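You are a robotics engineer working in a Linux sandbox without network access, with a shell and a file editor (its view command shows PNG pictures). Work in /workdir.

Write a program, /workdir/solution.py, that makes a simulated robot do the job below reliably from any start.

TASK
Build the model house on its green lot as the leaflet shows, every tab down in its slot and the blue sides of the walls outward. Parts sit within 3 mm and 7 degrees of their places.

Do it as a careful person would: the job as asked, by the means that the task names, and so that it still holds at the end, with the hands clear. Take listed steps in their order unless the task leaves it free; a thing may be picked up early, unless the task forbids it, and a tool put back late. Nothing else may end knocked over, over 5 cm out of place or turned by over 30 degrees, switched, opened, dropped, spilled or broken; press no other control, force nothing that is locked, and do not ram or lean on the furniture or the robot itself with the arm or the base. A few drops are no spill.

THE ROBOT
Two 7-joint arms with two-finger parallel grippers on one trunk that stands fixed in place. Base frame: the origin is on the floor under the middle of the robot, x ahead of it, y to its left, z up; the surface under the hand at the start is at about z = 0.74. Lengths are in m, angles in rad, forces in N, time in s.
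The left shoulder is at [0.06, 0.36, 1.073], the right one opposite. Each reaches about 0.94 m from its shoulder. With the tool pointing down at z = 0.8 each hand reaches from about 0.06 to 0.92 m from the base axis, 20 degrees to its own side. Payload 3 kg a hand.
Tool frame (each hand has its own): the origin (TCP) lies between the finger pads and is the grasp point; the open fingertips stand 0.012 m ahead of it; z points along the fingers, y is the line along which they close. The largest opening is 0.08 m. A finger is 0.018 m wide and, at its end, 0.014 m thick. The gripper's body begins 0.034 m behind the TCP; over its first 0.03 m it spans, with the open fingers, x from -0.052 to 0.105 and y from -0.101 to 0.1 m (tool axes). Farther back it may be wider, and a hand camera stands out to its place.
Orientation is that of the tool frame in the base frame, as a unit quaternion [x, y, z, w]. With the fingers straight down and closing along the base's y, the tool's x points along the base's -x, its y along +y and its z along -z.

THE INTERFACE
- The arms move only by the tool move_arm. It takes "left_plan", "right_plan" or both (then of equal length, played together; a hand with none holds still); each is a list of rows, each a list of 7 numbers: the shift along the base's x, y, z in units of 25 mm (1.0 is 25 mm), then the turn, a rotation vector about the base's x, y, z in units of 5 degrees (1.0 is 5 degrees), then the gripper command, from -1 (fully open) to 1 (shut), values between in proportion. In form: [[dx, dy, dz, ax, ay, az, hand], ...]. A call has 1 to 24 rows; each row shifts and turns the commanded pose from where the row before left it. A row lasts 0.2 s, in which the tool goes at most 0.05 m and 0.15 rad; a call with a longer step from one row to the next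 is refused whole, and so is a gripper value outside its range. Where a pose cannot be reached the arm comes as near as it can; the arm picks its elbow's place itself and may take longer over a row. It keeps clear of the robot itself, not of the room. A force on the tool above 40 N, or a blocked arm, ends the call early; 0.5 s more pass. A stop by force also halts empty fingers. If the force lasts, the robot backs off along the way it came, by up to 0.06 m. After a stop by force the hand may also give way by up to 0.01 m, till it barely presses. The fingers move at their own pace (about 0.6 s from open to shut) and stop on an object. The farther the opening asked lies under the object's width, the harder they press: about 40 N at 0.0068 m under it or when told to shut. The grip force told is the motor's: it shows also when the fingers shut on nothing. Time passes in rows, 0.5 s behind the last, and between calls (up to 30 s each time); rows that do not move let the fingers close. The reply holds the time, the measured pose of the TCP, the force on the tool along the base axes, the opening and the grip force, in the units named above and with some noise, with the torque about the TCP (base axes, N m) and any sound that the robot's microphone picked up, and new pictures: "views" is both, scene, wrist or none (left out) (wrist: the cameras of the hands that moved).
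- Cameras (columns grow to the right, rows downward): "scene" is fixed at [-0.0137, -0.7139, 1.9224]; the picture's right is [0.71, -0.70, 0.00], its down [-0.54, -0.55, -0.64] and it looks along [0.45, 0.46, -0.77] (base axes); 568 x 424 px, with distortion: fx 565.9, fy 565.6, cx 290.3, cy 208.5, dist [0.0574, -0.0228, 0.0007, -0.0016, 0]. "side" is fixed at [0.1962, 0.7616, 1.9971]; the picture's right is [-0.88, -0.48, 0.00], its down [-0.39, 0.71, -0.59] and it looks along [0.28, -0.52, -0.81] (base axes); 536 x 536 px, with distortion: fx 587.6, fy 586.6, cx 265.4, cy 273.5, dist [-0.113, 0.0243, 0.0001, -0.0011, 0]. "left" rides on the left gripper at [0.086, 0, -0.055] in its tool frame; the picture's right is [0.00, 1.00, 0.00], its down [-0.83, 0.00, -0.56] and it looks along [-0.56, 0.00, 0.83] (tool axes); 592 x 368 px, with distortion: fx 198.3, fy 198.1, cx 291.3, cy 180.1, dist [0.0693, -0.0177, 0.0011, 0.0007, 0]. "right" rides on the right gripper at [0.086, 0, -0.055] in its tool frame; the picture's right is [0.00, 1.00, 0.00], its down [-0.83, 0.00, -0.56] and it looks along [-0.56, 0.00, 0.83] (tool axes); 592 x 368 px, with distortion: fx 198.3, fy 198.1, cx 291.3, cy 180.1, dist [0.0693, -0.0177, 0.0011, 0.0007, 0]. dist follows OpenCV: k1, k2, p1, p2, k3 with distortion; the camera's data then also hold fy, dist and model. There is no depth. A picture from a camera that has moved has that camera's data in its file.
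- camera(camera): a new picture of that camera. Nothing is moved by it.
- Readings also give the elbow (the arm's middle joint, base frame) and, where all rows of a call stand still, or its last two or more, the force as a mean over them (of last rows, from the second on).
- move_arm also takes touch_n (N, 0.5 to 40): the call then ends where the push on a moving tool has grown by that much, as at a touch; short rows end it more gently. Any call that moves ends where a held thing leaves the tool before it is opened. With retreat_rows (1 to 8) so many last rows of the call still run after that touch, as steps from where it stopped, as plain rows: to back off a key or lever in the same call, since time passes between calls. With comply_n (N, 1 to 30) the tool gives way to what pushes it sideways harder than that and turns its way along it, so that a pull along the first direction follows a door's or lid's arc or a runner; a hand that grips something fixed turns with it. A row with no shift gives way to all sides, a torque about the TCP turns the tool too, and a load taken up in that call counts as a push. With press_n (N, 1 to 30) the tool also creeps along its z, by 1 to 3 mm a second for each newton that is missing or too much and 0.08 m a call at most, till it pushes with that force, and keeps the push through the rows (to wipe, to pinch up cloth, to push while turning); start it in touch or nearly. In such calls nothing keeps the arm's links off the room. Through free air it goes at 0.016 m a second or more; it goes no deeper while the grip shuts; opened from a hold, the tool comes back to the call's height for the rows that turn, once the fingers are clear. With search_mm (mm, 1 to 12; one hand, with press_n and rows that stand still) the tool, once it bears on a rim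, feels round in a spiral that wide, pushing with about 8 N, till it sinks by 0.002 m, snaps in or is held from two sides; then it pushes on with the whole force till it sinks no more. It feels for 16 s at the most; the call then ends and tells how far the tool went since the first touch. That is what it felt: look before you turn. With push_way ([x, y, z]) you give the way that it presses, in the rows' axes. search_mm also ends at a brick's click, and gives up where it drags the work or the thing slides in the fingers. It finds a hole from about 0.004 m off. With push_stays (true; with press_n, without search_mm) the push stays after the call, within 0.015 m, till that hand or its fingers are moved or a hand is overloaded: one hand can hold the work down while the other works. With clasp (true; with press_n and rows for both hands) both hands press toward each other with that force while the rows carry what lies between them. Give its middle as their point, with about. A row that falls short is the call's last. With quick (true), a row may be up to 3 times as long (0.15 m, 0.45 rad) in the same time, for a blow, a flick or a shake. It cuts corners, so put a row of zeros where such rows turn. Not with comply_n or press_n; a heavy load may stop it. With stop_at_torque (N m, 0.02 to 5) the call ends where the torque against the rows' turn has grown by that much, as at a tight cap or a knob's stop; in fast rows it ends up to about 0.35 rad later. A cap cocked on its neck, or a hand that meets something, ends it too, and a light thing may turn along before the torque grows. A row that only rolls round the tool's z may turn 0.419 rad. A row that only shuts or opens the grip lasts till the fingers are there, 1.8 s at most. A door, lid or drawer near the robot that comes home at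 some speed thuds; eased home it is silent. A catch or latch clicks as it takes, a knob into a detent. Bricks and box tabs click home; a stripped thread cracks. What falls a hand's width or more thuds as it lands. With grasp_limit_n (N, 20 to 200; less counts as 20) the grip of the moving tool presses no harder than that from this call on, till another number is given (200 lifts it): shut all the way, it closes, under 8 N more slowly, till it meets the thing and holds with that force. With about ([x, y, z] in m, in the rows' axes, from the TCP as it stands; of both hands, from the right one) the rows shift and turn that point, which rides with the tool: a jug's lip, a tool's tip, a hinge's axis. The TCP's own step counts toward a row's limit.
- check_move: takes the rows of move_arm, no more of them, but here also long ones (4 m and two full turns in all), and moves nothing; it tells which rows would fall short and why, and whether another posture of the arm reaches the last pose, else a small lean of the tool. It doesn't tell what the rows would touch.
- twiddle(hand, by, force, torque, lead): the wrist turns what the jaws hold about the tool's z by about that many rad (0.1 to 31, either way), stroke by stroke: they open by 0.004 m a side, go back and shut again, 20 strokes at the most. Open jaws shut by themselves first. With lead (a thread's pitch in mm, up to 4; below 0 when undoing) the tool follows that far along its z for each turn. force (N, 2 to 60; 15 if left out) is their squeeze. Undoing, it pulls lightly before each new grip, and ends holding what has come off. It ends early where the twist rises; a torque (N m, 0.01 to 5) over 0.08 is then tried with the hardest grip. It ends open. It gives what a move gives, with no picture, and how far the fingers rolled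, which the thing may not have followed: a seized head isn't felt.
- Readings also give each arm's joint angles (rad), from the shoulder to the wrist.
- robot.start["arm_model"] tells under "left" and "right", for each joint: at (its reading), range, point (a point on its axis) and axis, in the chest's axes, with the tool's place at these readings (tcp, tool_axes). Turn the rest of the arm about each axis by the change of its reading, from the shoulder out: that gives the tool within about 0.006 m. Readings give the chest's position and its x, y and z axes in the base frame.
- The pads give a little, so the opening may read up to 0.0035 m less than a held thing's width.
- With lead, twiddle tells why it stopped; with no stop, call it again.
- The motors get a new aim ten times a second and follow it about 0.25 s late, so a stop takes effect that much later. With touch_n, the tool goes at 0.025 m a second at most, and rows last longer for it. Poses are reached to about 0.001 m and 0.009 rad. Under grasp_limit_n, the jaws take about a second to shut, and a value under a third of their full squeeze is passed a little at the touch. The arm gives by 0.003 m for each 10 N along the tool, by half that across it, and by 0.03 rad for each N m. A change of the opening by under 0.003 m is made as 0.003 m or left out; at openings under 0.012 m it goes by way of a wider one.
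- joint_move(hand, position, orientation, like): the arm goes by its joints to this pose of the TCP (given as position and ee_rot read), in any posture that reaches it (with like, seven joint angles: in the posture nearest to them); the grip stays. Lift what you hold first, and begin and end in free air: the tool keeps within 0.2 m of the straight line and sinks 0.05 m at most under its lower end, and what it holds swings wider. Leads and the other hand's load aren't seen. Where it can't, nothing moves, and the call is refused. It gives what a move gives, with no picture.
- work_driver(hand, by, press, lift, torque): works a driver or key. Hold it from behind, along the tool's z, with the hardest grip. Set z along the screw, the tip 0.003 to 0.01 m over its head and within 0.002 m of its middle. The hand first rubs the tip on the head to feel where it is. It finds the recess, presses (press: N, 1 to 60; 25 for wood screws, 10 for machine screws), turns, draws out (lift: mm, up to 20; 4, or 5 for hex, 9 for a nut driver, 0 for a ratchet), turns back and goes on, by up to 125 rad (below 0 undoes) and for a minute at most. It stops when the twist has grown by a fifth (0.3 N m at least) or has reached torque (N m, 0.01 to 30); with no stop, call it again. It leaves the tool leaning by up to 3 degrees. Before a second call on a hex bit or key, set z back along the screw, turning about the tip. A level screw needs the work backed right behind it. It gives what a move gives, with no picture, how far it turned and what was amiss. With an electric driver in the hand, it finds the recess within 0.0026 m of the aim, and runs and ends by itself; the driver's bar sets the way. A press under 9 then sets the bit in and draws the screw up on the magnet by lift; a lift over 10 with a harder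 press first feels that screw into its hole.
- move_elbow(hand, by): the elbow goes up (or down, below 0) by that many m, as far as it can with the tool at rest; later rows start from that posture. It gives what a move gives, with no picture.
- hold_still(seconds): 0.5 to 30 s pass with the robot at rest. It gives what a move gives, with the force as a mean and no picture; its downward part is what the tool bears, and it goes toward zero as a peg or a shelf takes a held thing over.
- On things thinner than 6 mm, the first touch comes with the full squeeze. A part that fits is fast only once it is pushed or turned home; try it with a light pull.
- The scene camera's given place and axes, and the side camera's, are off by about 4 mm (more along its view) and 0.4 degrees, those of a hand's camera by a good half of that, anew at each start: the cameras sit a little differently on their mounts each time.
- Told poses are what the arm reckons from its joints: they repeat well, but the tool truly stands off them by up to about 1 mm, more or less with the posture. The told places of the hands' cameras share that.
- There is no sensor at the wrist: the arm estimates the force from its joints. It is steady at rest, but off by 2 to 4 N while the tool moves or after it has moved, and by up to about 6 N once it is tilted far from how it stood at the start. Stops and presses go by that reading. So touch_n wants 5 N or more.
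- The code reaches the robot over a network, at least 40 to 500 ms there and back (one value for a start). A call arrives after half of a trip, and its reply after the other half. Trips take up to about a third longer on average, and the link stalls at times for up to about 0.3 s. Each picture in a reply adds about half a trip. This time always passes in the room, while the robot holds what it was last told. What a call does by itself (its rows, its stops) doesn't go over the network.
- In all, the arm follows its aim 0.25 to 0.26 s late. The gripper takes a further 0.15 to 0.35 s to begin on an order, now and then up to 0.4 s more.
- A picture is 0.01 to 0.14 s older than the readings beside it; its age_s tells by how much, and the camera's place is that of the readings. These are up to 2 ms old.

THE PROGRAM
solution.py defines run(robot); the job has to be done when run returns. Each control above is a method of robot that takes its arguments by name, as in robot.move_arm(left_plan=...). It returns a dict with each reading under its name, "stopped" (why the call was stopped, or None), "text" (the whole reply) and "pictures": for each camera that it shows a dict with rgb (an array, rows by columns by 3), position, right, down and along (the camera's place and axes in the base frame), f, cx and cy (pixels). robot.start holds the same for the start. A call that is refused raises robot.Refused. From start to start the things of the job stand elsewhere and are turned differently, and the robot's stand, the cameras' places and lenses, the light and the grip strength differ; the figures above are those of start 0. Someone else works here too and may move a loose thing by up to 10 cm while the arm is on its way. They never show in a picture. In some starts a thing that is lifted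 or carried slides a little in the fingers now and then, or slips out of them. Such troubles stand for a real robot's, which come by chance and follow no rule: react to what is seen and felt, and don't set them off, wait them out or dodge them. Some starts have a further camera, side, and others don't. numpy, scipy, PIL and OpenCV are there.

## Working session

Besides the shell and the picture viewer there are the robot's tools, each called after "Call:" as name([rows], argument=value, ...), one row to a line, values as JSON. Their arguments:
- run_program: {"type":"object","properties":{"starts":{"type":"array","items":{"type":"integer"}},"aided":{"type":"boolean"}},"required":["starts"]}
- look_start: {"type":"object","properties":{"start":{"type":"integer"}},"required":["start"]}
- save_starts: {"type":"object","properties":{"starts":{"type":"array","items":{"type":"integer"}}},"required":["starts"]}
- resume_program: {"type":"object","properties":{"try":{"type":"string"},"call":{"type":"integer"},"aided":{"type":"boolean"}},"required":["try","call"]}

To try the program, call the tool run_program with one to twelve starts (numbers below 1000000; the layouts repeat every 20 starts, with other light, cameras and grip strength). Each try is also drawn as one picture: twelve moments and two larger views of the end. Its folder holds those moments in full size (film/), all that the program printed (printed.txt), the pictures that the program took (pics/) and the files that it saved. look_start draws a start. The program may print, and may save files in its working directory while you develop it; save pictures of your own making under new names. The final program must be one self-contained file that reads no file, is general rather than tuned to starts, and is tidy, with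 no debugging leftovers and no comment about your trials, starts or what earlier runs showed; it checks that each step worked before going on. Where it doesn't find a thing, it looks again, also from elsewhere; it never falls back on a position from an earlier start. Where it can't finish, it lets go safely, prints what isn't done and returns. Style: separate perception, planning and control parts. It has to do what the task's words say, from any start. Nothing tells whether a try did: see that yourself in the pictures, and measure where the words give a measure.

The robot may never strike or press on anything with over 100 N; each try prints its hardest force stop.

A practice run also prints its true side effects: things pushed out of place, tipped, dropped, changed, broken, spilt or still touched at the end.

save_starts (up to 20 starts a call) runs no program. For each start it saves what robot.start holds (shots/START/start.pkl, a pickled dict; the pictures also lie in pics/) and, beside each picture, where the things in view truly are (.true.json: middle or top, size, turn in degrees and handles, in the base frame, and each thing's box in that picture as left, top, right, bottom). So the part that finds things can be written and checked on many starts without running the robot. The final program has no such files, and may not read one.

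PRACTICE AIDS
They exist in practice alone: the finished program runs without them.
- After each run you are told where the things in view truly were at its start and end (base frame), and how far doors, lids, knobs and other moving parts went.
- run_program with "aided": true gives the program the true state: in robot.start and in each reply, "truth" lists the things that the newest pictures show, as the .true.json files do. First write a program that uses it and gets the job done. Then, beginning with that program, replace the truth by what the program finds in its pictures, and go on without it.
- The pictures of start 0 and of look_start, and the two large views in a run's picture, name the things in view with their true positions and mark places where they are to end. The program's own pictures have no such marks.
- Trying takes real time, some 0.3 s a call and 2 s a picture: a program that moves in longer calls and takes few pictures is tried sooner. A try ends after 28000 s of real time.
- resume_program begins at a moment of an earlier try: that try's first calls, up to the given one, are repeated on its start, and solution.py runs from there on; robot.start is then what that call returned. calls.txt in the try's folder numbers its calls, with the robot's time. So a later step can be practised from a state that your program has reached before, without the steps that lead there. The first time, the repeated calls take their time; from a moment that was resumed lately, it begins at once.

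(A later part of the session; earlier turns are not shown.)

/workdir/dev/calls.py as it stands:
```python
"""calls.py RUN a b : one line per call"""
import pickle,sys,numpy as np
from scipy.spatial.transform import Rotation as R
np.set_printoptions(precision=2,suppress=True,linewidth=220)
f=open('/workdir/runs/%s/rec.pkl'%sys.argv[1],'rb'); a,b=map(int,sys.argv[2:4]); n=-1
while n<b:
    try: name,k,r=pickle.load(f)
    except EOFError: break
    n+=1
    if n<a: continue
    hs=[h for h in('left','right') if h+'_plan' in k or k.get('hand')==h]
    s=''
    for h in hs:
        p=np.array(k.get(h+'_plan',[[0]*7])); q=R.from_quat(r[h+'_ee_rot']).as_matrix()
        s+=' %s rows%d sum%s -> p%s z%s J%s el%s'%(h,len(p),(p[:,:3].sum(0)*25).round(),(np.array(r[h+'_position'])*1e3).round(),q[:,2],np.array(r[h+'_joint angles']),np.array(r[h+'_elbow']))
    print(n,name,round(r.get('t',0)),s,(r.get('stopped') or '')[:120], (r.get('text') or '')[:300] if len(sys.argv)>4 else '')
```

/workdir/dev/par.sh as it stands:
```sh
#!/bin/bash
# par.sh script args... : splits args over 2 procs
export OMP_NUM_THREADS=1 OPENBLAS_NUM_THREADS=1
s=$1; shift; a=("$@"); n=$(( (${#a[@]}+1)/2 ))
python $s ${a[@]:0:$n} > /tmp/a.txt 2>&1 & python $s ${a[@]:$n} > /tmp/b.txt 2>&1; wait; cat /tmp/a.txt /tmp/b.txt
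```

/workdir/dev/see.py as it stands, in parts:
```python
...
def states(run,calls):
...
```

```bash
cd /workdir; sed -n 436,779p src/c_perception.py; cat dev/replay.py
```

```text
            local = apply(inverse(view.camera).astype(np.float32), grid + np.float32(height * MM) * EZ)
            gains, in_sight = zip(*[view.evidence(local, paint) for paint in paints])
            total, seen = total + np.max(gains, 0), seen + in_sight[0]
        strength = np.maximum(strength, total / seen - 0.5)
    strength = cv2.GaussianBlur(strength.astype(np.float32), (0, 0), 0.35 * kind.body.radius / cell)
    spots = []
    while len(spots) < count and strength.max() > 0.02:
        spots.append(grid[np.unravel_index(strength.argmax(), strength.shape)][:2].astype(float))
        strength[np.linalg.norm(grid[..., :2] - spots[-1], axis=2) < 0.9 * kind.body.radius] = 0
    return spots


def scatter(poses, middle, shifts, turns, rng):
    """The poses with random shifts and random turns about the given middle, of these spreads."""
    turned = poses.copy()
    turned[:, :3, :3] = Rotation.from_rotvec(rng.normal(size=(len(poses), 3)) * turns).as_matrix() @ poses[:, :3, :3]
    turned[:, :3, 3] += (poses[:, :3, :3] - turned[:, :3, :3]) @ middle + rng.normal(size=(len(poses), 3)) * shifts
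    return turned


def distinct(kind, poses, scores, count, apart):
    """The best poses that do not just repeat one another."""
    probes = np.c_[kind.body.middle + np.vstack([np.eye(3), -np.eye(3)]) * 0.7 * kind.body.radius, np.ones(6)].T
    if len(kind.twins) > 2:
        probes = probes[:, [2, 5]]
    order = np.argsort(-scores)[:50 * count]
    marks = (poses[order] @ probes)[:, :3]
    alive, chosen = np.ones(len(order), bool), []
    while alive.any() and len(chosen) < count:
        chosen.append(order[alive.argmax()])
        for twin in kind.twins[:2]:
            alive &= np.linalg.norm(marks - (poses[chosen[-1]] @ twin @ probes)[:3], axis=1).max(1) > apart
    return poses[chosen]


def climb(kind, poses, views, table, level, rng):
    """Improve guesses by colour alone, trying ever smaller random changes on ever fewer of them."""
    radius, middle = kind.body.radius, kind.body.middle
    poses = distinct(kind, poses, colour_scores(kind, poses, views, 100)[0], 24, 0.5 * radius)
    for size, count, samples in ((0.2, 24, 100), (0.15, 16, 150), (0.1, 12, 200), (0.08, 8, 300), (0.05, 6, 400),
                                 (0.035, 5, 500), (0.025, 4, 600), (0.015, 4, 800)):
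        poses, brood = poses[:count], 600 // count // (1 + samples // 400)
        tilting = (np.arange(brood * len(poses)) % 2)[:, None] * (not level)
        spread = np.where(np.arange(brood * len(poses)) % brood, size, 0)[:, None] * np.where(EZ, tilting, 1)
        turns = 1.3 * spread[:, :1] * np.where(EZ, 1, tilting)
        tries = scatter(np.repeat(poses, brood, 0), middle, spread * radius, turns, rng)
        if not level:
            tries[:, 2, 3] += np.maximum(0, np.minimum(table.height, np.repeat(lowest(kind, poses), brood))
                                         - lowest(kind, tries))
        scores = colour_scores(kind, tries, views, samples)[0].reshape(len(poses), brood)
        best = scores.argmax(1) + brood * np.arange(len(poses))
        poses = distinct(kind, tries[best], scores.max(1), count, 0.15 * radius)
    return poses


def level_freedom(thing, reach=5):
    return Freedom(shift(thing.middle), (reach, reach, 0.15), (0.04, 0.04, reach))


def loose_freedom(thing):
    return Freedom(shift(thing.middle), 4, 8)


def held_freedom(tool):
    return Freedom(tool, (2, 0.5, 2), (0.5, 3, 0.5))


def slot_freedom(at):
    return Freedom(at, (0.7, 0.7, 2), (1, 1.5, 1))


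def view_freedom():
    return Freedom(np.eye(4), 1.2, 0.25)


def nearest_rest(kind, rest, at):
    """The orientation nearest to that of a pose in which the thing lies on the same side as in `rest`."""
    downs = kind.twins[:, :3, :3] @ -rest[2, :3]
    return bring(at[:3, :3] @ downs[(downs @ -at[2, :3]).argmax()], -EZ) @ pose(at[:3, :3])


def rested_pose(thing, table):
    """The nearest pose in which the thing could rest on the bare table."""
    kind = thing.kind
    rested = min((nearest_rest(kind, rest, thing.pose) for rest in kind.rests), key=lambda at: angle_between(at, thing.pose))
    rested[:3, 3] = thing.middle - apply(rested, kind.body.middle)
    rested[2, 3] += table.height - lowest(kind, rested)
    return rested


def polish(kind, guess, views, table, level=False):
    """Fit a guess to the edges; returns the thing so posed and how well it fits."""
    thing = Thing(kind, guess)
    adjust({thing: level_freedom(thing) if level else loose_freedom(thing)}, views)
    fit = judge(thing, views)
    rested = Thing(kind, rested_pose(thing, table))
    if not level and angle_between(rested.pose, thing.pose) < 14 * DEG and abs(rested.middle - thing.middle)[2] < 6 * MM:
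        adjust({rested: level_freedom(rested)}, views, (3, 2, 2))
        rested_fit = judge(rested, views)
        rested_fit.score += 0.08 * abs(rested_fit.score)
        if rested_fit.score > fit.score:
            return rested, rested_fit
    return thing, fit


def best_of(candidates):
    return max(candidates, key=lambda pair: pair[1].score)


def favoured(candidate, factor):
    candidate[1].score *= factor
    return candidate


def turn_over(thing, fit, views, table, level=False):
    """Of a fitted thing and the same turned end for end, the one that fits best."""
    candidates, middle = [(thing, fit)], thing.kind.body.middle
    for axis in np.eye(3)[2 if level else 0:]:
        if len(thing.kind.twins) == 1 or axis[0]:
            flipped = thing.pose @ shift(middle) @ turn(axis, np.pi) @ shift(-middle)
            candidates.append(polish(thing.kind, flipped, views, table, level))
    return best_of(candidates)


def search(kind, views, known, table, near=None, level=False, hint=None):
    """The best pose of a thing of this kind in the views, on the whole table or `near` (point, radius).

    Returns the thing and its fit, or None. A `level` thing stands upright on the table; a `hint`
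    is the pose in which it was last seen.
    """
    rng, found = np.random.default_rng(len(views)), []
    for view in views:
        view.expect(known)
    berths = np.array([host.pose @ at @ flip for host in known for name, at in host.kind.berths
                       if name == kind.name for flip in HALF_TURN])
    if hint is not None:
        found.append(polish(kind, hint, views, table, level))
        kept = [at for at in berths if distance_between(at, hint) < 4 * MM
                and angle_between(nearest_twin(kind, at, hint), hint) < 8 * DEG]
        found.append(favoured(polish(kind, kept[0], views, table, True), 1.3) if kept
                     else turn_over(*found[0], views, table, level))
    if len(berths):
        found += [favoured(polish(kind, guess, views, table, True), 1.1)
                  for guess in distinct(kind, berths, colour_scores(kind, berths, views, None)[0], 2, 5 * MM)]
    radius, middle, relief = kind.body.radius, kind.body.middle, Relief([] if level else known, table)
    turns = np.array([spin @ rest for rest in kind.rests[:1 if level else None] for spin in ANY_TURN])
    for spot in unexplained_spots(kind, views, table, 4 if near else 9, near):
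        if found and best_of(found)[1].good and best_of(found)[1].edges > 0.65:
            break
        poses = np.repeat(turns, 900 // len(turns), 0)
        if not level:
            poses = np.vstack([poses, scatter(poses[::2], middle, 0, 0.6, rng)])
        poses[:, :3, 3] = np.r_[spot, 0] - poses[:, :3, :3] @ middle
        poses = relief.rest(kind, scatter(poses, middle, 0.2 * radius * (1 - EZ), 0.1 * EZ, rng))
        best = best_of(polish(kind, guess, views, table, level) for guess in climb(kind, poses, views, table, level, rng))
        found.append(turn_over(*best, views, table, level))
    return best_of(found) if found else None


def find_stand(views, table):
    """The leaflet's stand: it faces the robot from the far side of the table."""
    for view in views:
        view.expect([])
    poses = np.array([flat_pose(x, y, table.height, yaw * DEG) for x in np.arange(0.9, 1.25, 0.025)
                      for y in np.arange(-0.4, 0.41, 0.05) for yaw in range(-30, 31, 10)])
    guesses = climb(SHEET_FOOT, poses, views, table, True, np.random.default_rng(0))
    return best_of(polish(STAND, guess, views, table, True) for guess in guesses)[0].pose


class World:
    """What is believed to stand where."""

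    def __init__(self):
        self.table = Table()
        self.stand, self.lot, self.rack, self.strip = [Thing(kind) for kind in (STAND, LOT, RACK, STRIP)]
        self.parts = [Thing(kind) for kind, _, _ in LEAFLET_STEPS]

    @property
    def bases(self):
        return [self.lot, self.rack, self.strip]

    def known(self, *left_out):
        return [thing for thing in [self.stand, *self.bases, *self.parts]
                if thing.pose is not None and thing not in left_out]

    def riders(self, base):
        """The parts that stand in the slots of a base."""
        if base.pose is None:
            return []
        return [part for part in self.parts if part.pose is not None and any(
            name == part.kind.name and distance_between(base.pose @ at, part.pose) < 4 * MM
            for name, at in base.kind.berths)]

    def move(self, thing, to):
        for rider in self.riders(thing):
            rider.pose = to @ inverse(thing.pose) @ rider.pose
        thing.pose = to

    def forget(self, thing):
        """Give up the place of a part; a base keeps its own till it is found, for the sake of its riders."""
        if thing not in self.bases:
            thing.pose = None

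    def find(self, thing, views, near=None, margin=0):
        """Search the views for the thing; take over the best pose if it fits well, and `margin` times better than before.

        Returns whether it does, and where the best pose lies (None if nothing looks like the thing).
        """
        known = self.known(thing, *self.riders(thing))
        found = search(thing.kind, views, known, self.table, near, thing in self.bases, thing.pose)
        if found is None:
            return False, None
        best, fit = self.fit_loaded(thing, found[0].pose, views, known) if thing in self.bases else found
        unmistakable = thing is self.lot and thing.pose is None and fit.plausible and fit.colour > 2
        sure = unmistakable or fit.good and (not margin or fit.score > margin * judge(thing, views).score)
        if sure:
            self.move(thing, best.pose)
        return sure, best.middle

    def fit_loaded(self, base, at, views, known):
        """Fit a base with the parts that stand in it: they hide much of it, and tell which end is which."""
        if base.pose is not None:
            cargo = [(rider.kind, inverse(base.pose) @ rider.pose) for rider in self.riders(base)]
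            at = min(at @ HALF_TURN, key=lambda T: angle_between(T, base.pose))
        else:
            cargo = list(zip(RACK_ORDER, RACK_SLOTS)) if base is self.rack else []
            at = max(at @ base.kind.twins, key=lambda T: sum(
                colour_scores(kind, (T @ slot)[None], views, None)[0][0] for kind, slot in cargo))
        for view in views:
            view.expect(known + [Thing(kind, at @ slot) for kind, slot in cargo])
        return polish(base.kind, at, views, self.table, True)

    def fill_rack(self):
        """Until each is looked at, the walls are taken to stand in the rack as the kit is packed."""
        waiting = list(self.parts)
        for kind, slot in zip(RACK_ORDER, RACK_SLOTS):
            waiting.pop([part.kind for part in waiting].index(kind)).pose = self.rack.pose @ slot

    def absent(self, views, *left_out):
        """The known things whose colours are missing where the views should show them."""
        for view in views:
            view.expect(self.known())
        absent = []
        for thing in self.known(self.stand, *left_out):
            skin, expected, met = thing.kind.skin, 0, 0
            for view in views:
                relative = inverse(view.camera) @ thing.pose
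                local = apply(relative, skin.point)
                index = view.index(view.pixels(local))
                area = np.maximum(-dot(local, skin.normal @ relative[:3, :3].T), 0) / np.maximum(local[:, 2], 0.02) ** 3
                area *= view.inland.take(index) & (np.abs(view.backdrop.nearness.take(index) * local[:, 2] - 1) < 0.015)
                area *= (local[:, 2] > 0.04) * view.focal ** 2 * skin.area / len(local)
                expected += area.sum()
                met += area @ (COLOUR_ODDS[skin.paint, view.code.take(index)] > 0)
            if expected > 80 and met < 0.55 * expected:
                absent.append(thing)
        return absent

    def review(self, views, *left_out):
        """Find again whatever loose thing is no longer where it was."""
        left_out = [*left_out, *self.riders(self.lot)]
        for thing in self.absent(views, *left_out):
            if thing in self.bases or thing in self.absent(views, *left_out):
                self.find(thing, views, (thing.middle, 0.15), margin=2)

    def calibrate(self, views):
        """Fit the lot and the cameras' true places on their mounts together."""
        for view in views:
            view.expect(self.known(self.lot))
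        adjust({self.lot: Freedom(self.lot.pose, (5, 5, 2), (0.1, 0.1, 3))}, views, (5, 4, 3, 2, 2),
               {view: Freedom(np.eye(4), 0.3, 0.08) for view in views},
               {view.eye: Freedom(np.eye(4), (2, 2, 4), 0.35) for view in views})
        rise = self.lot.pose[2, 3] - LOT_HEIGHT - self.table.height
        self.table.height += rise
        for thing in self.known(self.lot):
            thing.pose = shift(0, 0, rise) @ thing.pose

    def confirm(self, part, view):
        """Whether a close view shows everything as it is believed to be; it trims the part's pose."""
        view.expect(self.known(part))
        trimmed = Thing(part.kind, part.pose)
        adjust({trimmed: Freedom(shift(part.middle), (1.2, 1.2, 0.5), (0.7, 0.7, 1.5))}, [view], (5, 4, 3, 2))
        if not judge(trimmed, [view]).good:
            return False
        part.pose = trimmed.pose
        return True

    def best_fit(self, part, guesses, freedom, views):
        """Fit each guess within its freedom; a later one must do clearly better than an earlier one.

        The first view sets the frame, the others may be a little off it. Returns the pose and its fit.
        """
        best = None
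        for view in views:
            view.expect(self.known(part))
        for guess in guesses:
            trial = Thing(part.kind, guess)
            adjust({trial: freedom(guess)}, views, (5, 4, 3, 2), {view: view_freedom() for view in views[1:]})
            fit = judge(trial, views)
            if best is None or fit.score > 1.1 * best[1].score:
                best = trial.pose, fit
            for view in views:
                view.slack = np.eye(4)
        return best

    def fit_in_hand(self, part, tool, views):
        """Fit a held part, which can only have slid and turned between the pads. Returns the fit."""
        rng, downhill = np.random.default_rng(0), unit(tool[2, 1] * tool[:3, 1] - EZ)
        for view in views:
            view.expect(self.known(part))
        slid = np.array([tool @ shift(x * MM, 0, z * MM) @ turn(EY, angle * DEG) @ inverse(tool) @ part.pose
                         for x, z, angle in rng.normal(size=(900, 3)) * rng.choice([[2, 2, 2], [5, 5, 6], [8, 8, 25]], 900)])
        guesses = [*(shift(sag * MM * downhill) @ part.pose for sag in (0, 3, 6, 9)),
                   *distinct(part.kind, slid, colour_scores(part.kind, slid, views, 500)[0], 3, 3 * MM)]
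        at, fit = self.best_fit(part, guesses, lambda _: held_freedom(tool), views)
        if fit.good or fit.plausible and misfit(part, at).worst < 4 * MM:
            part.pose = at
        return fit

    def fit_in_slot(self, part, seat, views):
        """Fit a part that should stand in its slot, where it can only sit high or rock. Returns the fit."""
        guesses = [seat @ shift(0, 0, rise * MM) @ turn(EY, rock * DEG)
                   for rise, rock in ((0, 0), (3, 0), (6, 0), (3, 3), (3, -3))]
        part.pose = self.best_fit(part, guesses, slot_freedom, views)[0]
        return self.fit_with_lot(part, slot_freedom(part.pose), views)[0]

    def fit_with_lot(self, part, freedom, views):
        """Fit a part and the lot together, in the frame of the first view. Returns how well each fits."""
        lot = Thing(LOT, self.lot.pose)
        for view in views:
            view.expect(self.known(self.lot, part))
            view.slack = np.eye(4)
        adjust({part: freedom, lot: Freedom(lot.pose, (2, 2, 0.8), (0.15, 0.15, 1))}, views, (5, 4, 3, 2, 2),
               {view: view_freedom() for view in views[1:]})
        for view in views:
            view.expect(self.known(self.lot))
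        lot_fit = judge(lot, views)
        if lot_fit.good or lot_fit.plausible:
            riders = [rider for rider in self.riders(self.lot) if rider is not part]
            for thing in [*riders, self.lot]:
                thing.pose = lot.pose @ inverse(self.lot.pose) @ thing.pose
        for view in views:
            view.expect(self.known(part))
        return judge(part, views), lot_fit
"""replay.py RUN: replays a recorded try through the current sources; use replay(run, stop_at) from scripts."""
import os,sys,pickle,types
os.environ['OMP_NUM_THREADS']=os.environ['OPENBLAS_NUM_THREADS']='1'
import cv2,numpy as np
class Stop(BaseException): pass
def records(run):
    f=open(f'/workdir/runs/{run}/rec.pkl','rb')
    while True:
        try: name,k,r=pickle.load(f)
        except EOFError: return
        r.setdefault('text','')
        for p in r["pictures"].values(): p["rgb"]=cv2.imdecode(p["rgb"],1)
        yield name,k,r
class Fake:
    class Refused(Exception): pass
    def __init__(s,run,stop): s.it=records(run); s.start=next(s.it)[2]; s.n=0; s.stop=stop
    def __getattr__(s,name):
        def call(**k):
            s.n+=1
            if s.n>s.stop: raise Stop
            n,kk,r=next(s.it,(None,)*3)
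            if n!=name or set(kk)!=set(k): print('DIVERGED at',s.n,n,name); raise Stop
            return r
        return call
def module(run,own=True):
    m=types.ModuleType('m'); src=open(f'/workdir/runs/{run}/solution.py').read() if own else open('/workdir/dev/sol.py').read()+open('/workdir/dev/hooks.py').read()
    exec(compile(src,f'/workdir/runs/{run}/solution.py' if own else 'sol','exec'),m.__dict__); return m
def replay(m,run,stop=10**9,log=None):
    try: m.run(Fake(run,stop),log or open(os.devnull,'w'))
    except Stop: pass
    return m._S.builder
if __name__=='__main__':
    replay(module(sys.argv[1],len(sys.argv)<3),sys.argv[1],log=sys.stdout)
```

```bash
cd /workdir/dev; cat > st.py <<'E'
from see import *
for r in sys.argv[1:]: print(r,len(states(r,0)),flush=True)
E
./par.sh st.py 012_start13 012_start15 012_start2 012_start8; python see.py 012_start13 3 480 300 14 514 517,520 535,537
```

```text
setback: the cross wall or the lot has shifted
setback: the cherry tree is not seen where it was
setback: the cypress has shifted in the fingers
setback: the fence is not seen to be seated
setback: there was no room to take the fence
setback: there was no room to take the fence
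the house is built
calls 544 sim 1287 cpu 127
012_start13 544
setback: the cherry tree or the lot has shifted
setback: the cherry tree does not go in as it is held
setback: the cherry tree is not seen to be seated
setback: there was no room to take the cypress
the house is built
calls 625 sim 1382 cpu 244
012_start15 625
setback: the porch has to be taken anew
setback: the sign has to be taken anew
setback: the fence is not seen to be seated
the house is built
calls 575 sim 1284 cpu 134
012_start2 575
setback: the window wall or the lot has shifted
setback: the window wall does not go in as it is held
setback: the right hand did not get where it was sent
setback: the right hand did not get where it was sent
setback: the right hand did not get where it was sent
setback: the right hand did not get where it was sent
setback: the right hand did not get where it was sent
setback: the fence does not go in as it is held
the house is built
calls 587 sim 1235 cpu 247
012_start8 587
```

View /workdir/v/a.png

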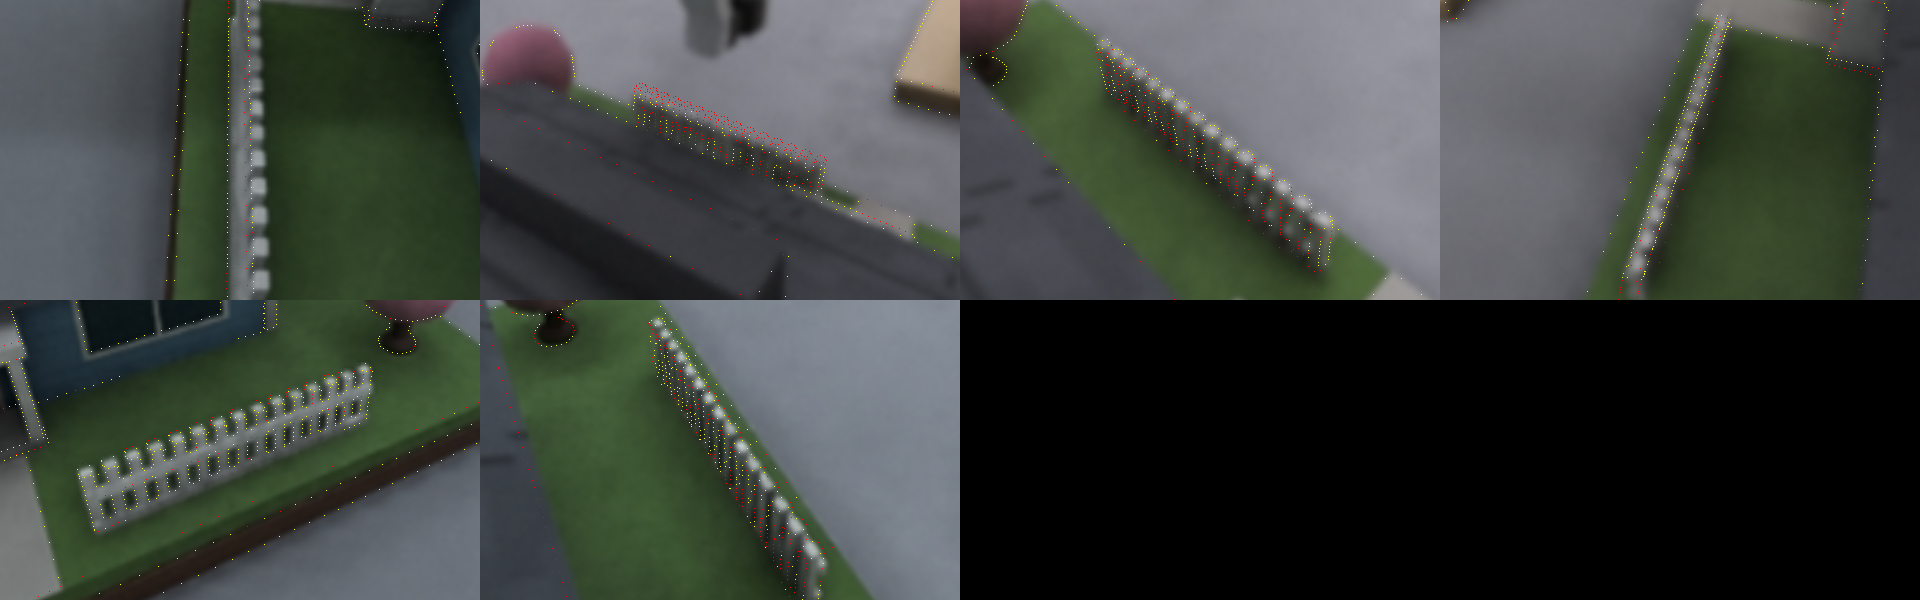

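```bash
cd /workdir; f() { awk -v a="$2" -v b="$3" '$0~("install " a){p=1} p&&$0~b{exit} p' runs/012_start$1/log.txt | sed 's/ slack .*//; s/^ *\([0-9]*\) *[0-9]* *[0-9]*/\1/' | grep -v "feel.* - left" | cut -c1-170; }; f 2 porch "install chimney"; echo; f 2 sign "install fence" | head -24;  echo; f 2 fence "mend" | tail -12; echo; f 15 cherry "install cypress"
```

```text
225 install porch
225  locate porch
230   search porch v2 c2.4 e0.78 n4108 ok at [ 538. -411.  766.] z[  0.  -0. 100.] ERR[-0.4 -0.2 -0. ]
230  pick NONE
230  pick right tilt15 g[ 0.  0. 21.] o54
230  pick_up porch
233   confirm True c2.1 e0.86 n4644 ok [ 0.  -0.2 -0.1] [ 0.  -0.2 -0.1] ERR[-0.5 -0.4 -0.1]
236   take w37.6 F[-2.2 -0.8  1.6]
237  place NONE
237  put_down porch
237   place right tilt15 k28 c2.0
242 SAY setback: the porch has to be taken anew
242 recover Setback('the porch has to be taken anew')
242 install porch
242  locate porch
248   search porch v2 c2.4 e0.81 n3551 ok at [474. -45. 766.] z[ -0.  -0. 100.] ERR[-0.6 -0.3 -1. ]
248  pick left tilt0 g[ 0. -5. 41.] o58
248  pick_up porch
253   confirm True c2.4 e0.77 n3637 ok [ 1.4  0.6 -0.3] [-0.1  0.1 -0.1] ERR[ 0.8  0.3 -1.3]
256   take w41.2 F[ 1.5  0.7 -0.6]
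257  place left tilt0 k0 c0.1
257  insert left
260   post_observer d(tool) [ 228. -149.  196.]
262   fit_in_hand c2.3 e0.92 n5902 ok in tool [-0.   0.4 -0.1] [-0.1  0.4 -0. ] ERR[ 0.6  1.4 -0.6]
262   fit_with_lot part c2.4 e0.93 n5926 ok lot c2.6 e0.87 n61196 ok dlot [-0.1  0.2 -0. ] [ 0.   0.1 -0. ] seat [ -0.8 -14.7  22.3] [-0.4  0.2 -0.2]
262   lower left
267   fit_in_hand c2.6 e0.90 n5722 ok in tool [-0.3  0.1 -0. ] [-0. -0. -0.] ERR[ 1.   0.9 -0.8]
267   fit_with_lot part c2.6 e0.91 n5691 ok lot c2.7 e0.88 n79675 ok dlot [ 0.1 -0.1 -0.1] [-0.  0.  0.] seat [-0.3 -0.3  0.1] [-0.1  0.1 -0.2]
271  fit_with_lot part c2.6 e0.83 n3723 ok lot c2.7 e0.84 n58100 ok dlot [0.1 0.1 0.1] [-0.  0. -0.] seat [-0.2 -0.1 -0.1] [-0.  -0.  -0.2]

479 install sign
479  locate sign
485   search sign v2 c2.1 e0.68 n2400 ok at [ 726. -384.  767.] z[  2.   3. 100.] ERR[ 0.8  0.9 -0.8]
485  pick NONE
485  pick right tilt15 g[ 3.8  0.  28. ] o54
485  pick_up sign
488   confirm True c2.0 e0.69 n2276 ok [ 0.1 -0.1 -0. ] [-0.  -0.  -0.3] ERR[ 0.9  0.8 -0.8]
491   take w35.6 F[-1.5  0.2  0.8]
492  place NONE
492  put_down sign
492   place right tilt15 k1 c2.3
497 SAY setback: the sign has to be taken anew
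497 recover Setback('the sign has to be taken anew')
497 install sign
497  locate sign
503   search sign v2 c2.1 e0.73 n1976 ok at [424. -46. 767.] z[ -3.   3. 100.] ERR[-1.2  0.4 -1.3]
503  pick left tilt2 g[ 3.8  0.  28. ] o54
503  pick_up sign
508   confirm True c2.2 e0.67 n2891 ok [ 1.1  1.1 -0.2] [-0.1 -0.  -0.1] ERR[-0.1  1.5 -1.5]
511   take w35.8 F[-0.5  1.  -0.3]
512  place left tilt0 k0 c0.3
512  insert left
515   post_observer d(tool) [246. -79. 114.]
517   absent ['rack']

552   fit_in_hand c2.3 e0.78 n2698 ok in tool [-2.1  0.2  0.6] [-0.  -4.3  0.1] ERR[-0.3  1.  -0.6]
552   fit_with_lot part c2.3 e0.78 n2677 ok lot c2.6 e0.94 n33368 ok dlot [-0.2  0.3  0.1] [ 0. -0. -0.] seat [ 0.7  2.  24.3] [-7.   0.6 -0.1]
552   lower left
556   fit_in_hand c2.4 e0.79 n2158 ok in tool [-0.1 -0.   0.4] [ 0.  -0.2  0. ] ERR[ 0.1  1.  -0.3]
556   fit_with_lot part c2.4 e0.80 n2163 ok lot c2.1 e0.95 n35321 ok dlot [-0.1  0.1  0.1] [ 0.  -0.   0.1] seat [0.3 0.7 2.6] [-7.2 -0.1 -0.2]
560  fit_with_lot part c2.0 e0.56 n2527 BAD lot c2.7 e0.93 n32459 ok dlot [ 0.1  0.1 -0. ] [ 0.  0. -0.] seat [ 0.1 -0.2 -0.9] [ 0.3 -0.  -0.2]
560 SAY setback: the fence is not seen to be seated
560 recover Setback('the fence is not seen to be seated')
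560 install fence
560  locate fence
567   search fence v2 c0.8 e0.57 n3792 ok at [674. 206. 769.] z[ -0.   0. 100.] ERR[ 0.5  1.3 -0.2]
567  fit_with_lot part c0.9 e0.67 n3591 ok lot c2.3 e0.76 n25204 ok dlot [-0.5 -0.5 -0.1] [ 0. -0. -0.] seat [-0.1 -0.1 -1.8] [-0.4 -0.1 -0.1]

328 install cherry tree
328  locate cherry tree
330   raise_elbow left 0.07->0.04
335   search cherry tree v2 c2.8 e0.72 n4135 ok at [ 378. -308.  774.] z[34. 22. 92.] ERR[-3.1 -2.1  0.5]
335  pick right tilt24 g[ 0.  0. 38.] o58
335  pick_up cherry tree
338   confirm True c2.6 e0.71 n3688 ok [-0.2 -0.4 -0. ] [ 0. -0. -0.] ERR[-3.3 -2.5  0.5]
341   take w41.4 F[ 1.3 -0.1  1.7]
342  place right tilt0 k15 c0.1
342  insert right
344   raise_elbow right 0.07->0.06
345   post_observer d(tool) [ 232. -143.  196.]
347   fit_in_hand c2.5 e0.66 n7500 ok in tool [-14.   0.  -2.] [ -0.  -20.7  -0. ] ERR[-2.5  2.1 -1.4]
347   fit_with_lot part c2.4 e0.69 n7582 ok lot c2.6 e0.87 n34470 ok dlot [-0.1  0.2 -0. ] [ 0.   0.  -0.1] seat [-9.4 -9.3 24.6] [-15.   14.8  -0. ]
347 SAY setback: the cherry tree or the lot has shifted
347 recover Setback('the cherry tree or the lot has shifted')
347 install cherry tree
347  place right tilt21 k9 c0.3
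347  insert right
350   post_observer d(tool) [ -49. -258.  104.]
352   fit_in_hand c2.7 e0.70 n7390 ok in tool [ 0.1 -0.  -0.2] [ 0.  -0.4  0. ] ERR[ 1.4  3.3 -0.5]
352   fit_with_lot part c2.7 e0.69 n7395 ok lot c2.8 e0.90 n35765 ok dlot [-0.5 -0.3  0.1] [-0.   0.   0.1] seat [ 0.2 -0.  22.3] [-0.5  0.6  0. ]
352   lower right
354    feel right TOUCH left [ 0.7 -0.4  9.5] [ 0.1 -0.1 -0. ] F[ 1.7 -0.6  1.9] w41.4
356   fit_in_hand c2.7 e0.78 n7430 ok in tool [ 0.1 -0.  -0.2] [0. 0. 0.] ERR[ 2.5  2.7 -1.1]
356   fit_with_lot part c2.7 e0.78 n7451 ok lot c2.8 e0.93 n39629 ok dlot [-0.1  0.2 -0.1] [-0.  0. -0.] seat [-0.6 -0.4  7.1] [-0.1 -0.1 -0. ]
359   fit_in_hand c2.7 e0.72 n7478 ok in tool [-0.  -0.1  0.1] [ 0.  -0.1  0. ] ERR[ 1.8  3.2 -0.2]
359   fit_with_lot part c2.7 e0.71 n7469 ok lot c2.8 e0.91 n35885 ok dlot [ 0. -0.  0.] [-0.  0. -0.] seat [ 0.4  0.6 21.7] [-0.3  0.   0. ]
359   lower right
361    feel right TOUCH left [ 0.2 -0.5  9.5] [-0.  -0.1 -0. ] F[ 1.2 -1.4  0.9] w41.4
365   fit_in_hand c2.7 e0.74 n7452 ok in tool [-0.1  0.  -0.1] [-0.  -0.2 -0. ] ERR[ 3.3  2.  -1.3]
365   fit_with_lot part c2.7 e0.74 n7456 ok lot c2.7 e0.88 n41775 ok dlot [ 0.4 -0.2 -0.2] [-0.   0.   0.1] seat [-1.2 -1.9  5.8] [-0.4  0.4 -0. ]
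368   fit_in_hand c2.7 e0.73 n7455 ok in tool [ 0.2 -0.  -0.2] [-0.  -0.1 -0. ] ERR[ 3.5  2.3 -0.7]
368   fit_with_lot part c2.7 e0.72 n7445 ok lot c2.7 e0.91 n37770 ok dlot [-0.2  0.   0. ] [-0.   0.  -0.1] seat [ 0.3 -0.1 13.3] [-0.4  0.3 -0. ]
371   fit_in_hand c2.7 e0.71 n7475 ok in tool [ 0.4 -0.  -0.3] [ 0.  -0.1 -0. ] ERR[ 2.8  2.4 -0.3]
371   fit_with_lot part c2.7 e0.69 n7496 ok lot c2.7 e0.91 n35971 ok dlot [ 0.  -0.   0.1] [-0.  0. -0.] seat [ 0.5 -0.1 22.8] [-0.1  0.3 -0. ]
371   lower right
373    feel right TOUCH left [ 3.3 -0.6  8.6] [-0.2 -0.1  0.1] F[-0.1 -0.6  2.6] w41.2
377   fit_in_hand c2.7 e0.64 n7512 ok in tool [-0.3 -0.   0.1] [-0. -0. -0.] ERR[ 4.6  1.3 -1.3]
377   fit_with_lot part c2.7 e0.62 n7477 ok lot c2.7 e0.90 n43232 ok dlot [ 0.3 -0.2 -0.1] [-0.   0.   0.1] seat [-2.1 -2.7  4.5] [0.1 0.3 0. ]
378 SAY setback: the cherry tree does not go in as it is held
378 recover Setback('the cherry tree does not go in as it is held')
378 install cherry tree
378  place right tilt22 k9 c0.3
378  insert right
381   post_observer d(tool) [-176. -196.  106.]
383   fit_in_hand c2.6 e0.59 n7594 ok in tool [ 0.5 -0.  -0.4] [ 0. -0. -0.] ERR[ 4.   1.6 -0.6]
383   fit_with_lot part c2.6 e0.60 n7638 ok lot c2.7 e0.90 n34142 ok dlot [-0.2  0.3  0.1] [-0. -0. -0.] seat [-0.   0.4 22.6] [-0.1 -0.4 -0. ]
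383   lower right
389   fit_in_hand c2.6 e0.64 n7692 ok in tool [-0.1  0.  -0.1] [ 0. -0.  0.] ERR[ 5.6  1.3 -2. ]
389   fit_with_lot part c2.6 e0.62 n7687 ok lot c2.7 e0.93 n41670 ok dlot [-0.2  0.  -0.2] [-0.  0.  0.] seat [-2.4 -2.9  2.1] [-0.2 -0.  -0. ]
392   fit_in_hand c2.6 e0.62 n7717 ok in tool [-0.7  0.1 -0.5] [0.  0.2 0. ] ERR[ 7.2  0.7 -2.9]
392   fit_with_lot part c2.6 e0.62 n7682 ok lot c2.7 e0.91 n36102 ok dlot [0.1 0.  0.1] [-0. -0. -0.] seat [0.6 1.7 9. ] [ 0.2 -0.5  0. ]
395   fit_in_hand c2.6 e0.75 n7617 ok in tool [-0.   0.1  0.1] [ 0. -0.  0.] ERR[ 8.2  0.6 -3.4]
395   fit_with_lot part c2.6 e0.76 n7614 ok lot c2.7 e0.90 n33045 ok dlot [-0.  -0.1  0.2] [-0. -0. -0.] seat [ 0.5 -0.5 22.4] [ 0.1 -0.1 -0. ]
395   lower right
399   fit_in_hand c2.6 e0.62 n7555 ok in tool [-0.2  0.1 -0. ] [0.  0.1 0. ] ERR[ 7.7  0.9 -4. ]
399   fit_with_lot part c2.6 e0.63 n7522 ok lot c2.7 e0.93 n40457 ok dlot [ 0.2  0.4 -0.1] [-0.   0.   0.1] seat [-0.1  0.8 -2.3] [ 0.2 -0.2 -0. ]
403  fit_with_lot part c1.2 e0.26 n4565 BAD lot c2.7 e0.91 n30180 ok dlot [ 0.3 -0.4 -0.1] [-0.   0.  -0.1] seat [ 0.2 -0.3  4.9] [ 0.2 -4.2  0. ]
403 SAY setback: the cherry tree is not seen to be seated
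403 recover Setback('the cherry tree is not seen to be seated')
403 install cherry tree
403  locate cherry tree
408   raise_elbow left 0.10->0.02
409   search cherry tree v2 c2.5 e0.88 n3238 ok at [ 689. -140.  782.] z[98. 19.  1.] ERR[ 0.1 -0.4  0.2]
409  pick right tilt20 g[ 0.  10.4 35.2] o58
409  pick_up cherry tree
411   raise_elbow left 0.15->0.04
414   confirm True c2.6 e0.91 n3561 ok [-0.1  0.1  0. ] [-0.  0.  0.] ERR[ 0.  -0.4  0.2]
417   take w40.3 F[ 1.5 -0.9  1.3]
418  place NONE
418  hand_over right
421   raise_elbow right 0.11->0.03
425   fit_in_hand c1.9 e0.86 n2637 ok in tool [ 0.1 -0.  -0.6] [-0.   0.4 -0. ] ERR[-0.4 -1.1  0.3]
428   take w40.7 F[-1.2 -0.6  1.4]
431  place left tilt0 k10 c0.8
431  insert left
435   post_observer d(tool) [135. 221. 116.]
437   fit_in_hand c2.8 e0.85 n6585 ok in tool [ 0.2 -0.4 -0.6] [ 0.1  0.2 -0. ] ERR[-0.1  0.1 -0.1]
437   fit_with_lot part c2.8 e0.90 n6548 ok lot c2.7 e0.86 n33707 ok dlot [-1.5  0.2  0.2] [-0.  -0.   0.1] seat [ 0.2 -0.8 22.5] [ 0.3 -0.5  0. ]
437   lower left
442   fit_in_hand c2.6 e0.93 n6140 ok in tool [-0.4  0.1 -0. ] [-0.  -0.5 -0. ] ERR[-0.3  0.  -0.3]
442   fit_with_lot part c2.7 e0.93 n6096 ok lot c2.7 e0.84 n32131 ok dlot [0.3 0.1 0.2] [-0.  -0.   0.1] seat [-0.2  0.9 -0. ] [-0.1  0.6 -0. ]
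446  fit_with_lot part c2.6 e0.92 n4198 ok lot c2.7 e0.84 n29200 ok dlot [-0.2  0.1  0. ] [ 0. -0. -0.] seat [-0.1  0.2 -0.2] [-0.3  0.  -0. ]
```

```bash
cd /workdir/dev; python calls.py 012_start15 328 392 | grep camera | cut -d' ' -f1 | tr '\n' ' '; python see.py 012_start15 3 400 300 10 332,335 338,338 347 352 356 383 2>&1 | tail -3
```

```text
328 333 335 338 346 347 351 352 355 356 358 359 364 365 367 368 370 371 376 377 382 383 388 389 391 392 
```

View /workdir/v/a.png

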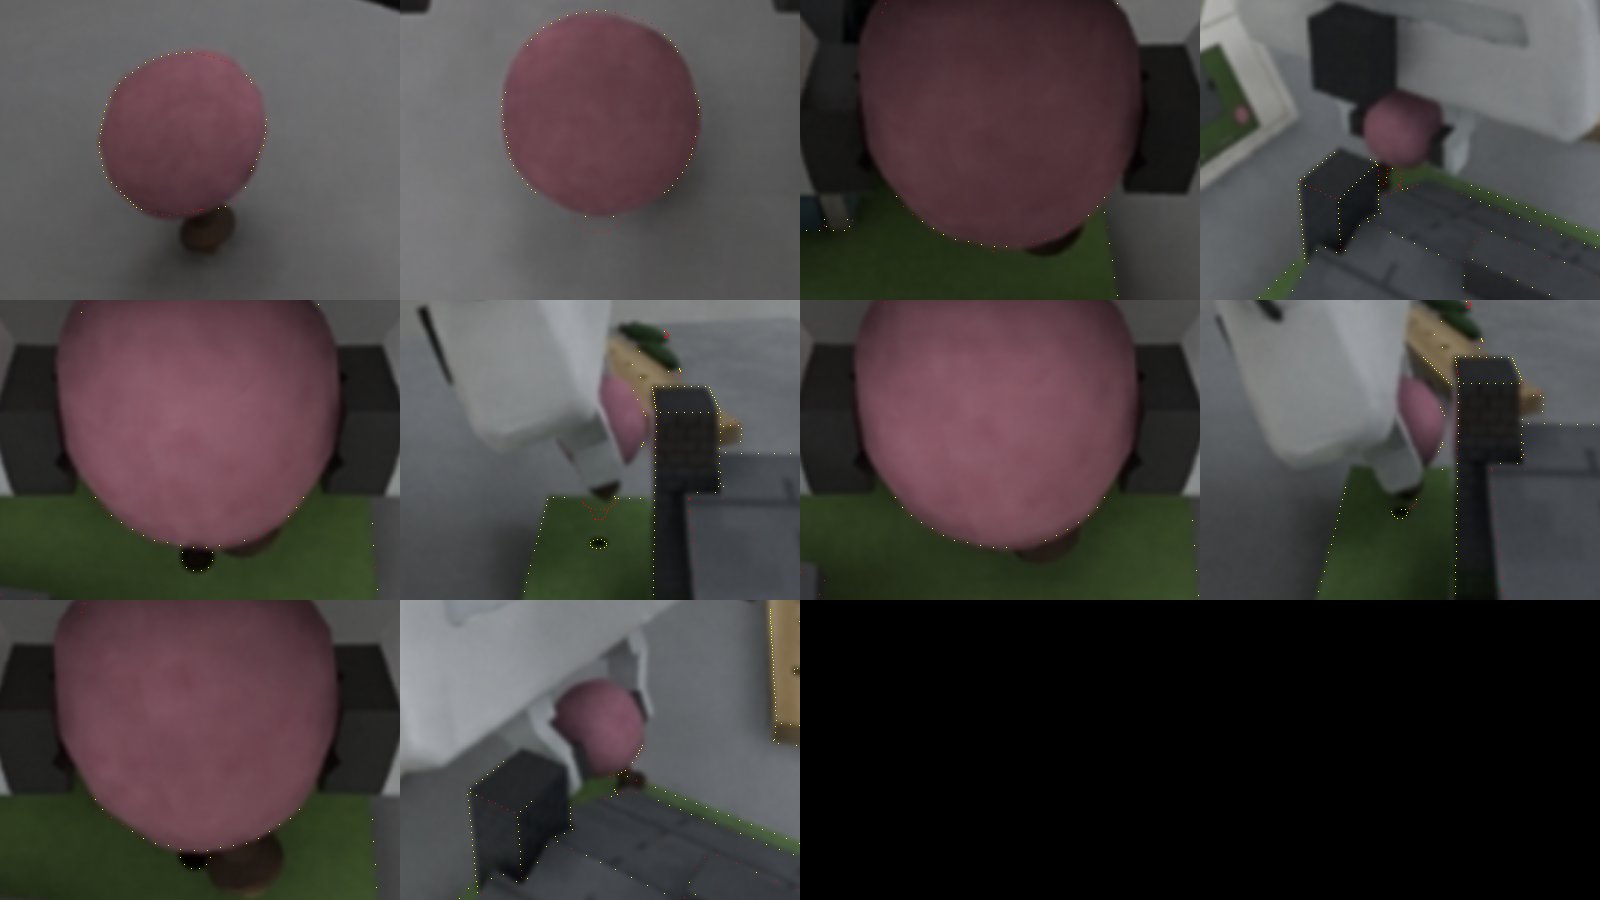

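```bash
cd /workdir; cat > dev/lg.sh <<'E'
#!/bin/bash
# lg.sh RUN part until : compact log of one step
awk -v a="$2" -v b="$3" '$0~("install " a){p=1} p&&$0~b{exit} p' /workdir/runs/$1/log.txt | sed 's/ slack .*//; s/^ *\([0-9]*\) *[0-9]* *[0-9]*/\1/; s/ lot c[0-9.]* e[0-9.]* n[0-9]* ok dlot \[[^]]*\] \[[^]]*\]//' | grep -v "feel.* - left\|raise_elbow\|recover \|  locate \|  lower " | cut -c1-150
E
chmod +x dev/lg.sh; dev/lg.sh 012_start8 window "install door"; echo; dev/lg.sh 012_start8 fence mend; echo; grep -h -B3 -A6 "slipped out.*fingers$" runs/012_start{3,6}/log.txt | grep "STOPPED\|SAY\|search\|SOUND" | cut -c1-170
```

```text
115 install window wall
122   search window wall v2 c2.8 e0.83 n9457 ok at [676. 277. 779.] z[ -0.   0. 100.] ERR[ 0.  -0.4 -0.3]
122  pick left tilt30 g[ 2.   0.  52.5] o15
122  pick_up window wall
125   confirm True c2.7 e0.93 n3171 ok [-0.4  0.1  0.1] [-0.1  0.1  0. ] ERR[-0.3 -0.3 -0.2]
128   take w5.8 F[ 0.7 -0.5  2.6]
129  place left tilt30 k0 c1.1
129  insert left
132   post_observer d(tool) [193. 132.  49.]
134   fit_in_hand c2.8 e0.90 n13800 ok in tool [0.  0.2 0.1] [-0.1 -0.1  0. ] ERR[ 0.3 -0.9 -0.8]
134   fit_with_lot part c2.3 e0.48 n11606 BAD seat [  3.8 -14.5  21.6] [ 0.1 -0.   0.3]
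140   fit_in_hand c2.2 e0.64 n11700 ok in tool [-2.8  0.   1.5] [-0.1 -1.  -0.1] ERR[ 0.5 -0.1 -5.1]
140   fit_with_lot part c2.2 e0.79 n10885 ok seat [-3.8 -0.9  0.2] [-0.2  1.7  0.3]
143   fit_in_hand c1.4 e0.70 n12777 ok in tool [-0.7 -0.1  0.4] [ 0.2 -0.3  0.2] ERR[-0.6 -0.9 -5.1]
143   fit_with_lot part c1.6 e0.74 n11305 ok seat [-5.1  1.8 11.6] [ 0.2  0.6 -0.2]
143 SAY setback: the window wall or the lot has shifted
143 install window wall
143  place left tilt30 k0 c1.0
143  insert left
147   post_observer d(tool) [151. 184.  26.]
149   fit_in_hand c2.3 e0.78 n17143 ok in tool [-3.   0.1 -3. ] [-0.1 -2.6 -0.1] ERR[-0.1 -0.4 -2.3]
149   fit_with_lot part c2.4 e0.80 n17966 ok seat [ -0.6 -14.3  27.8] [-0.   2.4 -0.1]
152   fit_in_hand c2.5 e0.83 n17789 ok in tool [ 0.3  0.1 -0.3] [-0.   0.   0.1] ERR[-0.6 -0.5 -1.3]
152   fit_with_lot part c2.5 e0.79 n17812 ok seat [ -0.  -13.7  22.5] [-0.2 -0.  -0.1]
157   fit_in_hand c2.2 e0.55 n15216 BAD in tool [0. 0. 0.] [0. 0. 0.] ERR[ 0.3 -0.4 -1.4]
157   fit_with_lot part c2.4 e0.41 n13957 BAD seat [-0.1 -0.6 -0.2] [-0.2 -0.1 -0.1]
160   fit_in_hand c2.1 e0.33 n15800 BAD in tool [0. 0. 0.] [0. 0. 0.] ERR[ 0.2 -0.6 -1.6]
160   fit_with_lot part c2.1 e0.49 n17525 BAD seat [-0.2 -0.3 21.4] [-0.2 -0.3 -0.1]
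160 SAY setback: the window wall does not go in as it is held
160 install window wall
160  place left tilt27 k0 c1.0
160  insert left
163   post_observer d(tool) [228. -57.  40.]
165   fit_in_hand c2.7 e0.95 n11120 ok in tool [-0.4  0.   0.5] [-0.1 -0.  -0.2] ERR[-0.4 -0.5 -2.2]
165   fit_with_lot part c2.7 e0.95 n11889 ok seat [ -0.1 -13.3  21.7] [ 0.5  0.1 -0. ]
170   fit_in_hand c2.3 e0.92 n11698 ok in tool [0.4 0.  0.2] [ 0.   0.1 -0.1] ERR[-0.6  0.2 -1. ]
170   fit_with_lot part c2.3 e0.95 n11407 ok seat [-0.4 -0.2  0.3] [0.3 0.3 0. ]
174  fit_with_lot part c2.3 e0.94 n6088 ok seat [ 0.3 -0.1  0.5] [ 0.1 -0.2 -0.1]

521 install fence
527   search fence v2 c2.5 e0.58 n3102 ok at [656. 412. 763.] z[ -0.   0. 100.] ERR[ 0.1 -0.1 -0.8]
527  pick left tilt0 g[ 0.   0.  28.8] o21
527  pick_up fence
530   confirm True c2.8 e0.82 n1301 ok [ 0.1 -0.4 -0. ] [0.  0.  0.1] ERR[ 0.2 -0.5 -0.8]
533   take w4.3 F[0.9 1.9 3.1]
534  place left tilt7 k2 c2.5
534  insert left
538   post_observer d(tool) [ 156. -188.  143.]
540   fit_in_hand c2.2 e0.79 n2706 ok in tool [ 0.3  0.  -0.1] [ 0.   0.1 -0. ] ERR[ 0.6  0.9 -0.6]
540   fit_with_lot part c2.2 e0.77 n2755 ok seat [-0.1 -3.2 26.4] [7.1 0.2 0.4]
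545   fit_in_hand c2.3 e0.76 n2578 ok in tool [ 0.5 -0.  -0.5] [ 0.   3.2 -0. ] ERR[0.4 1.8 0.3]
545   fit_with_lot part c2.3 e0.76 n2603 ok seat [ 0.2 -0.4  7.9] [7.2 3.2 0.3]
548   fit_in_hand c2.2 e0.80 n2598 ok in tool [-1.5  0.   1.9] [ 0.1 -4.   0. ] ERR[ 0.6  0.8 -1.2]
548   fit_with_lot part c2.2 e0.79 n2655 ok seat [ 0.7 -0.2 23.2] [ 7.1 -1.1 -0.1]
553   fit_in_hand c2.1 e0.77 n2457 ok in tool [-0.1  0.1  0. ] [0.  0.3 0. ] ERR[ 0.4  1.3 -0.2]
553   fit_with_lot part c2.1 e0.76 n2481 ok seat [-1.1 -0.5  6.3] [7.  0.3 0.2]
556   fit_in_hand c2.2 e0.80 n2623 ok in tool [-0.5 -0.   0.5] [ 0.  -0.7 -0.1] ERR[-0.2  0.4 -0.4]
556   fit_with_lot part c2.2 e0.78 n2659 ok seat [-0.1  0.  24.1] [ 6.9 -0.4  0.3]
561   fit_in_hand c2.1 e0.73 n2510 ok in tool [-0.9 -0.2 -0. ] [ 0.  -1.3 -0.1] ERR[ 0.2  1.2 -0.9]
561   fit_with_lot part c2.1 e0.73 n2518 ok seat [ 0.4 -0.7  5.5] [ 6.8 -1.7  0.1]
562 SAY setback: the fence does not go in as it is held
562 install fence
562  place left tilt8 k2 c2.9
562  insert left
565   post_observer d(tool) [  97. -224.  144.]
567   fit_in_hand c2.1 e0.81 n2464 ok in tool [-2.  -0.1  0.7] [-0.  -1.3  0.1] ERR[ 0.2 -0.3 -1.1]
567   fit_with_lot part c2.0 e0.79 n2602 ok seat [ 1.7 -3.3 25.3] [ 6.8 -1.6 -0.2]
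571   fit_in_hand c2.4 e0.80 n2058 ok in tool [-0.5  0.   0.7] [-0. -0.  0.] ERR[-0.2  0.4 -0.9]
571   fit_with_lot part c2.3 e0.80 n2089 ok seat [-0.2 -1.   2.6] [ 7.  -0.2 -0.2]
575  fit_with_lot part c1.7 e0.66 n2255 ok seat [ 0.2 -0.2 -1.3] [ 0.6 -0.2 -0.3]

 310   687   71   STOPPED stopped in row 7 (right hand): the held thing left the tool; the commanded pose is now the measured one
 310   687   71 SAY setback: the roof slipped out of the fingers
 317   698   71   search rack v2 c1.3 e0.84 n839 ok at [681. 388. 747.] z[ -0.   0. 100.] 
 317   698   72   search roof v2 c2.4 e0.83 n22386 ok at [ 834. -311.  764.] z[ -0.   0. 100.] ERR[ 0.1  0.7 -0.2]
 215   437   40   STOPPED stopped in row 4 (left hand): the held thing left the tool; the commanded pose is now the measured one
 215   437   40 SAY setback: the gable slipped out of the fingers
 222   447   40   search gable v2 c2.8 e0.81 n4276 ok at [661. 304. 797.] z[ 12. -20.  97.] ERR[ 0.1  0.6 -0.7]
 224   450   41   search gable v3 c2.6 e0.83 n8183 ok at [661. 304. 797.] z[ 12. -21.  97.] ERR[ 0.3  0.6 -0.9]
 358   721   64   STOPPED stopped in row 8 (right hand): the held thing left the tool; the commanded pose is now the measured one
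 358   721   64 SAY setback: the cherry tree slipped out of the fingers
 365   732   65   search cherry tree v2 c2.6 e0.88 n1936 ok at [ 524. -568.  775.] z[ -2.   1. 100.] ERR[0.2 0.6 1.1]
 367   736   65   search cherry tree v3 c2.7 e0.87 n3717 ok at [ 524. -568.  774.] z[  0.  -0. 100.] ERR[ 0.1  0.9 -0. ]
 448   917   82   STOPPED stopped in row 4 (left hand): the held thing left the tool; the commanded pose is now the measured one
 448   917   82 SAY setback: the cypress slipped out of the fingers
 456   929   84   search cypress v2 c2.4 e0.87 n1129 ok at [396.   1. 753.] z[-98. -22.   0.] ERR[ 0.2  0.2 -0.4]
 459   934   84   search cypress v3 c2.5 e0.79 n2881 ok at [396.   1. 753.] z[-98. -22.  -0.] ERR[-0.1 -0.  -0.4]
```

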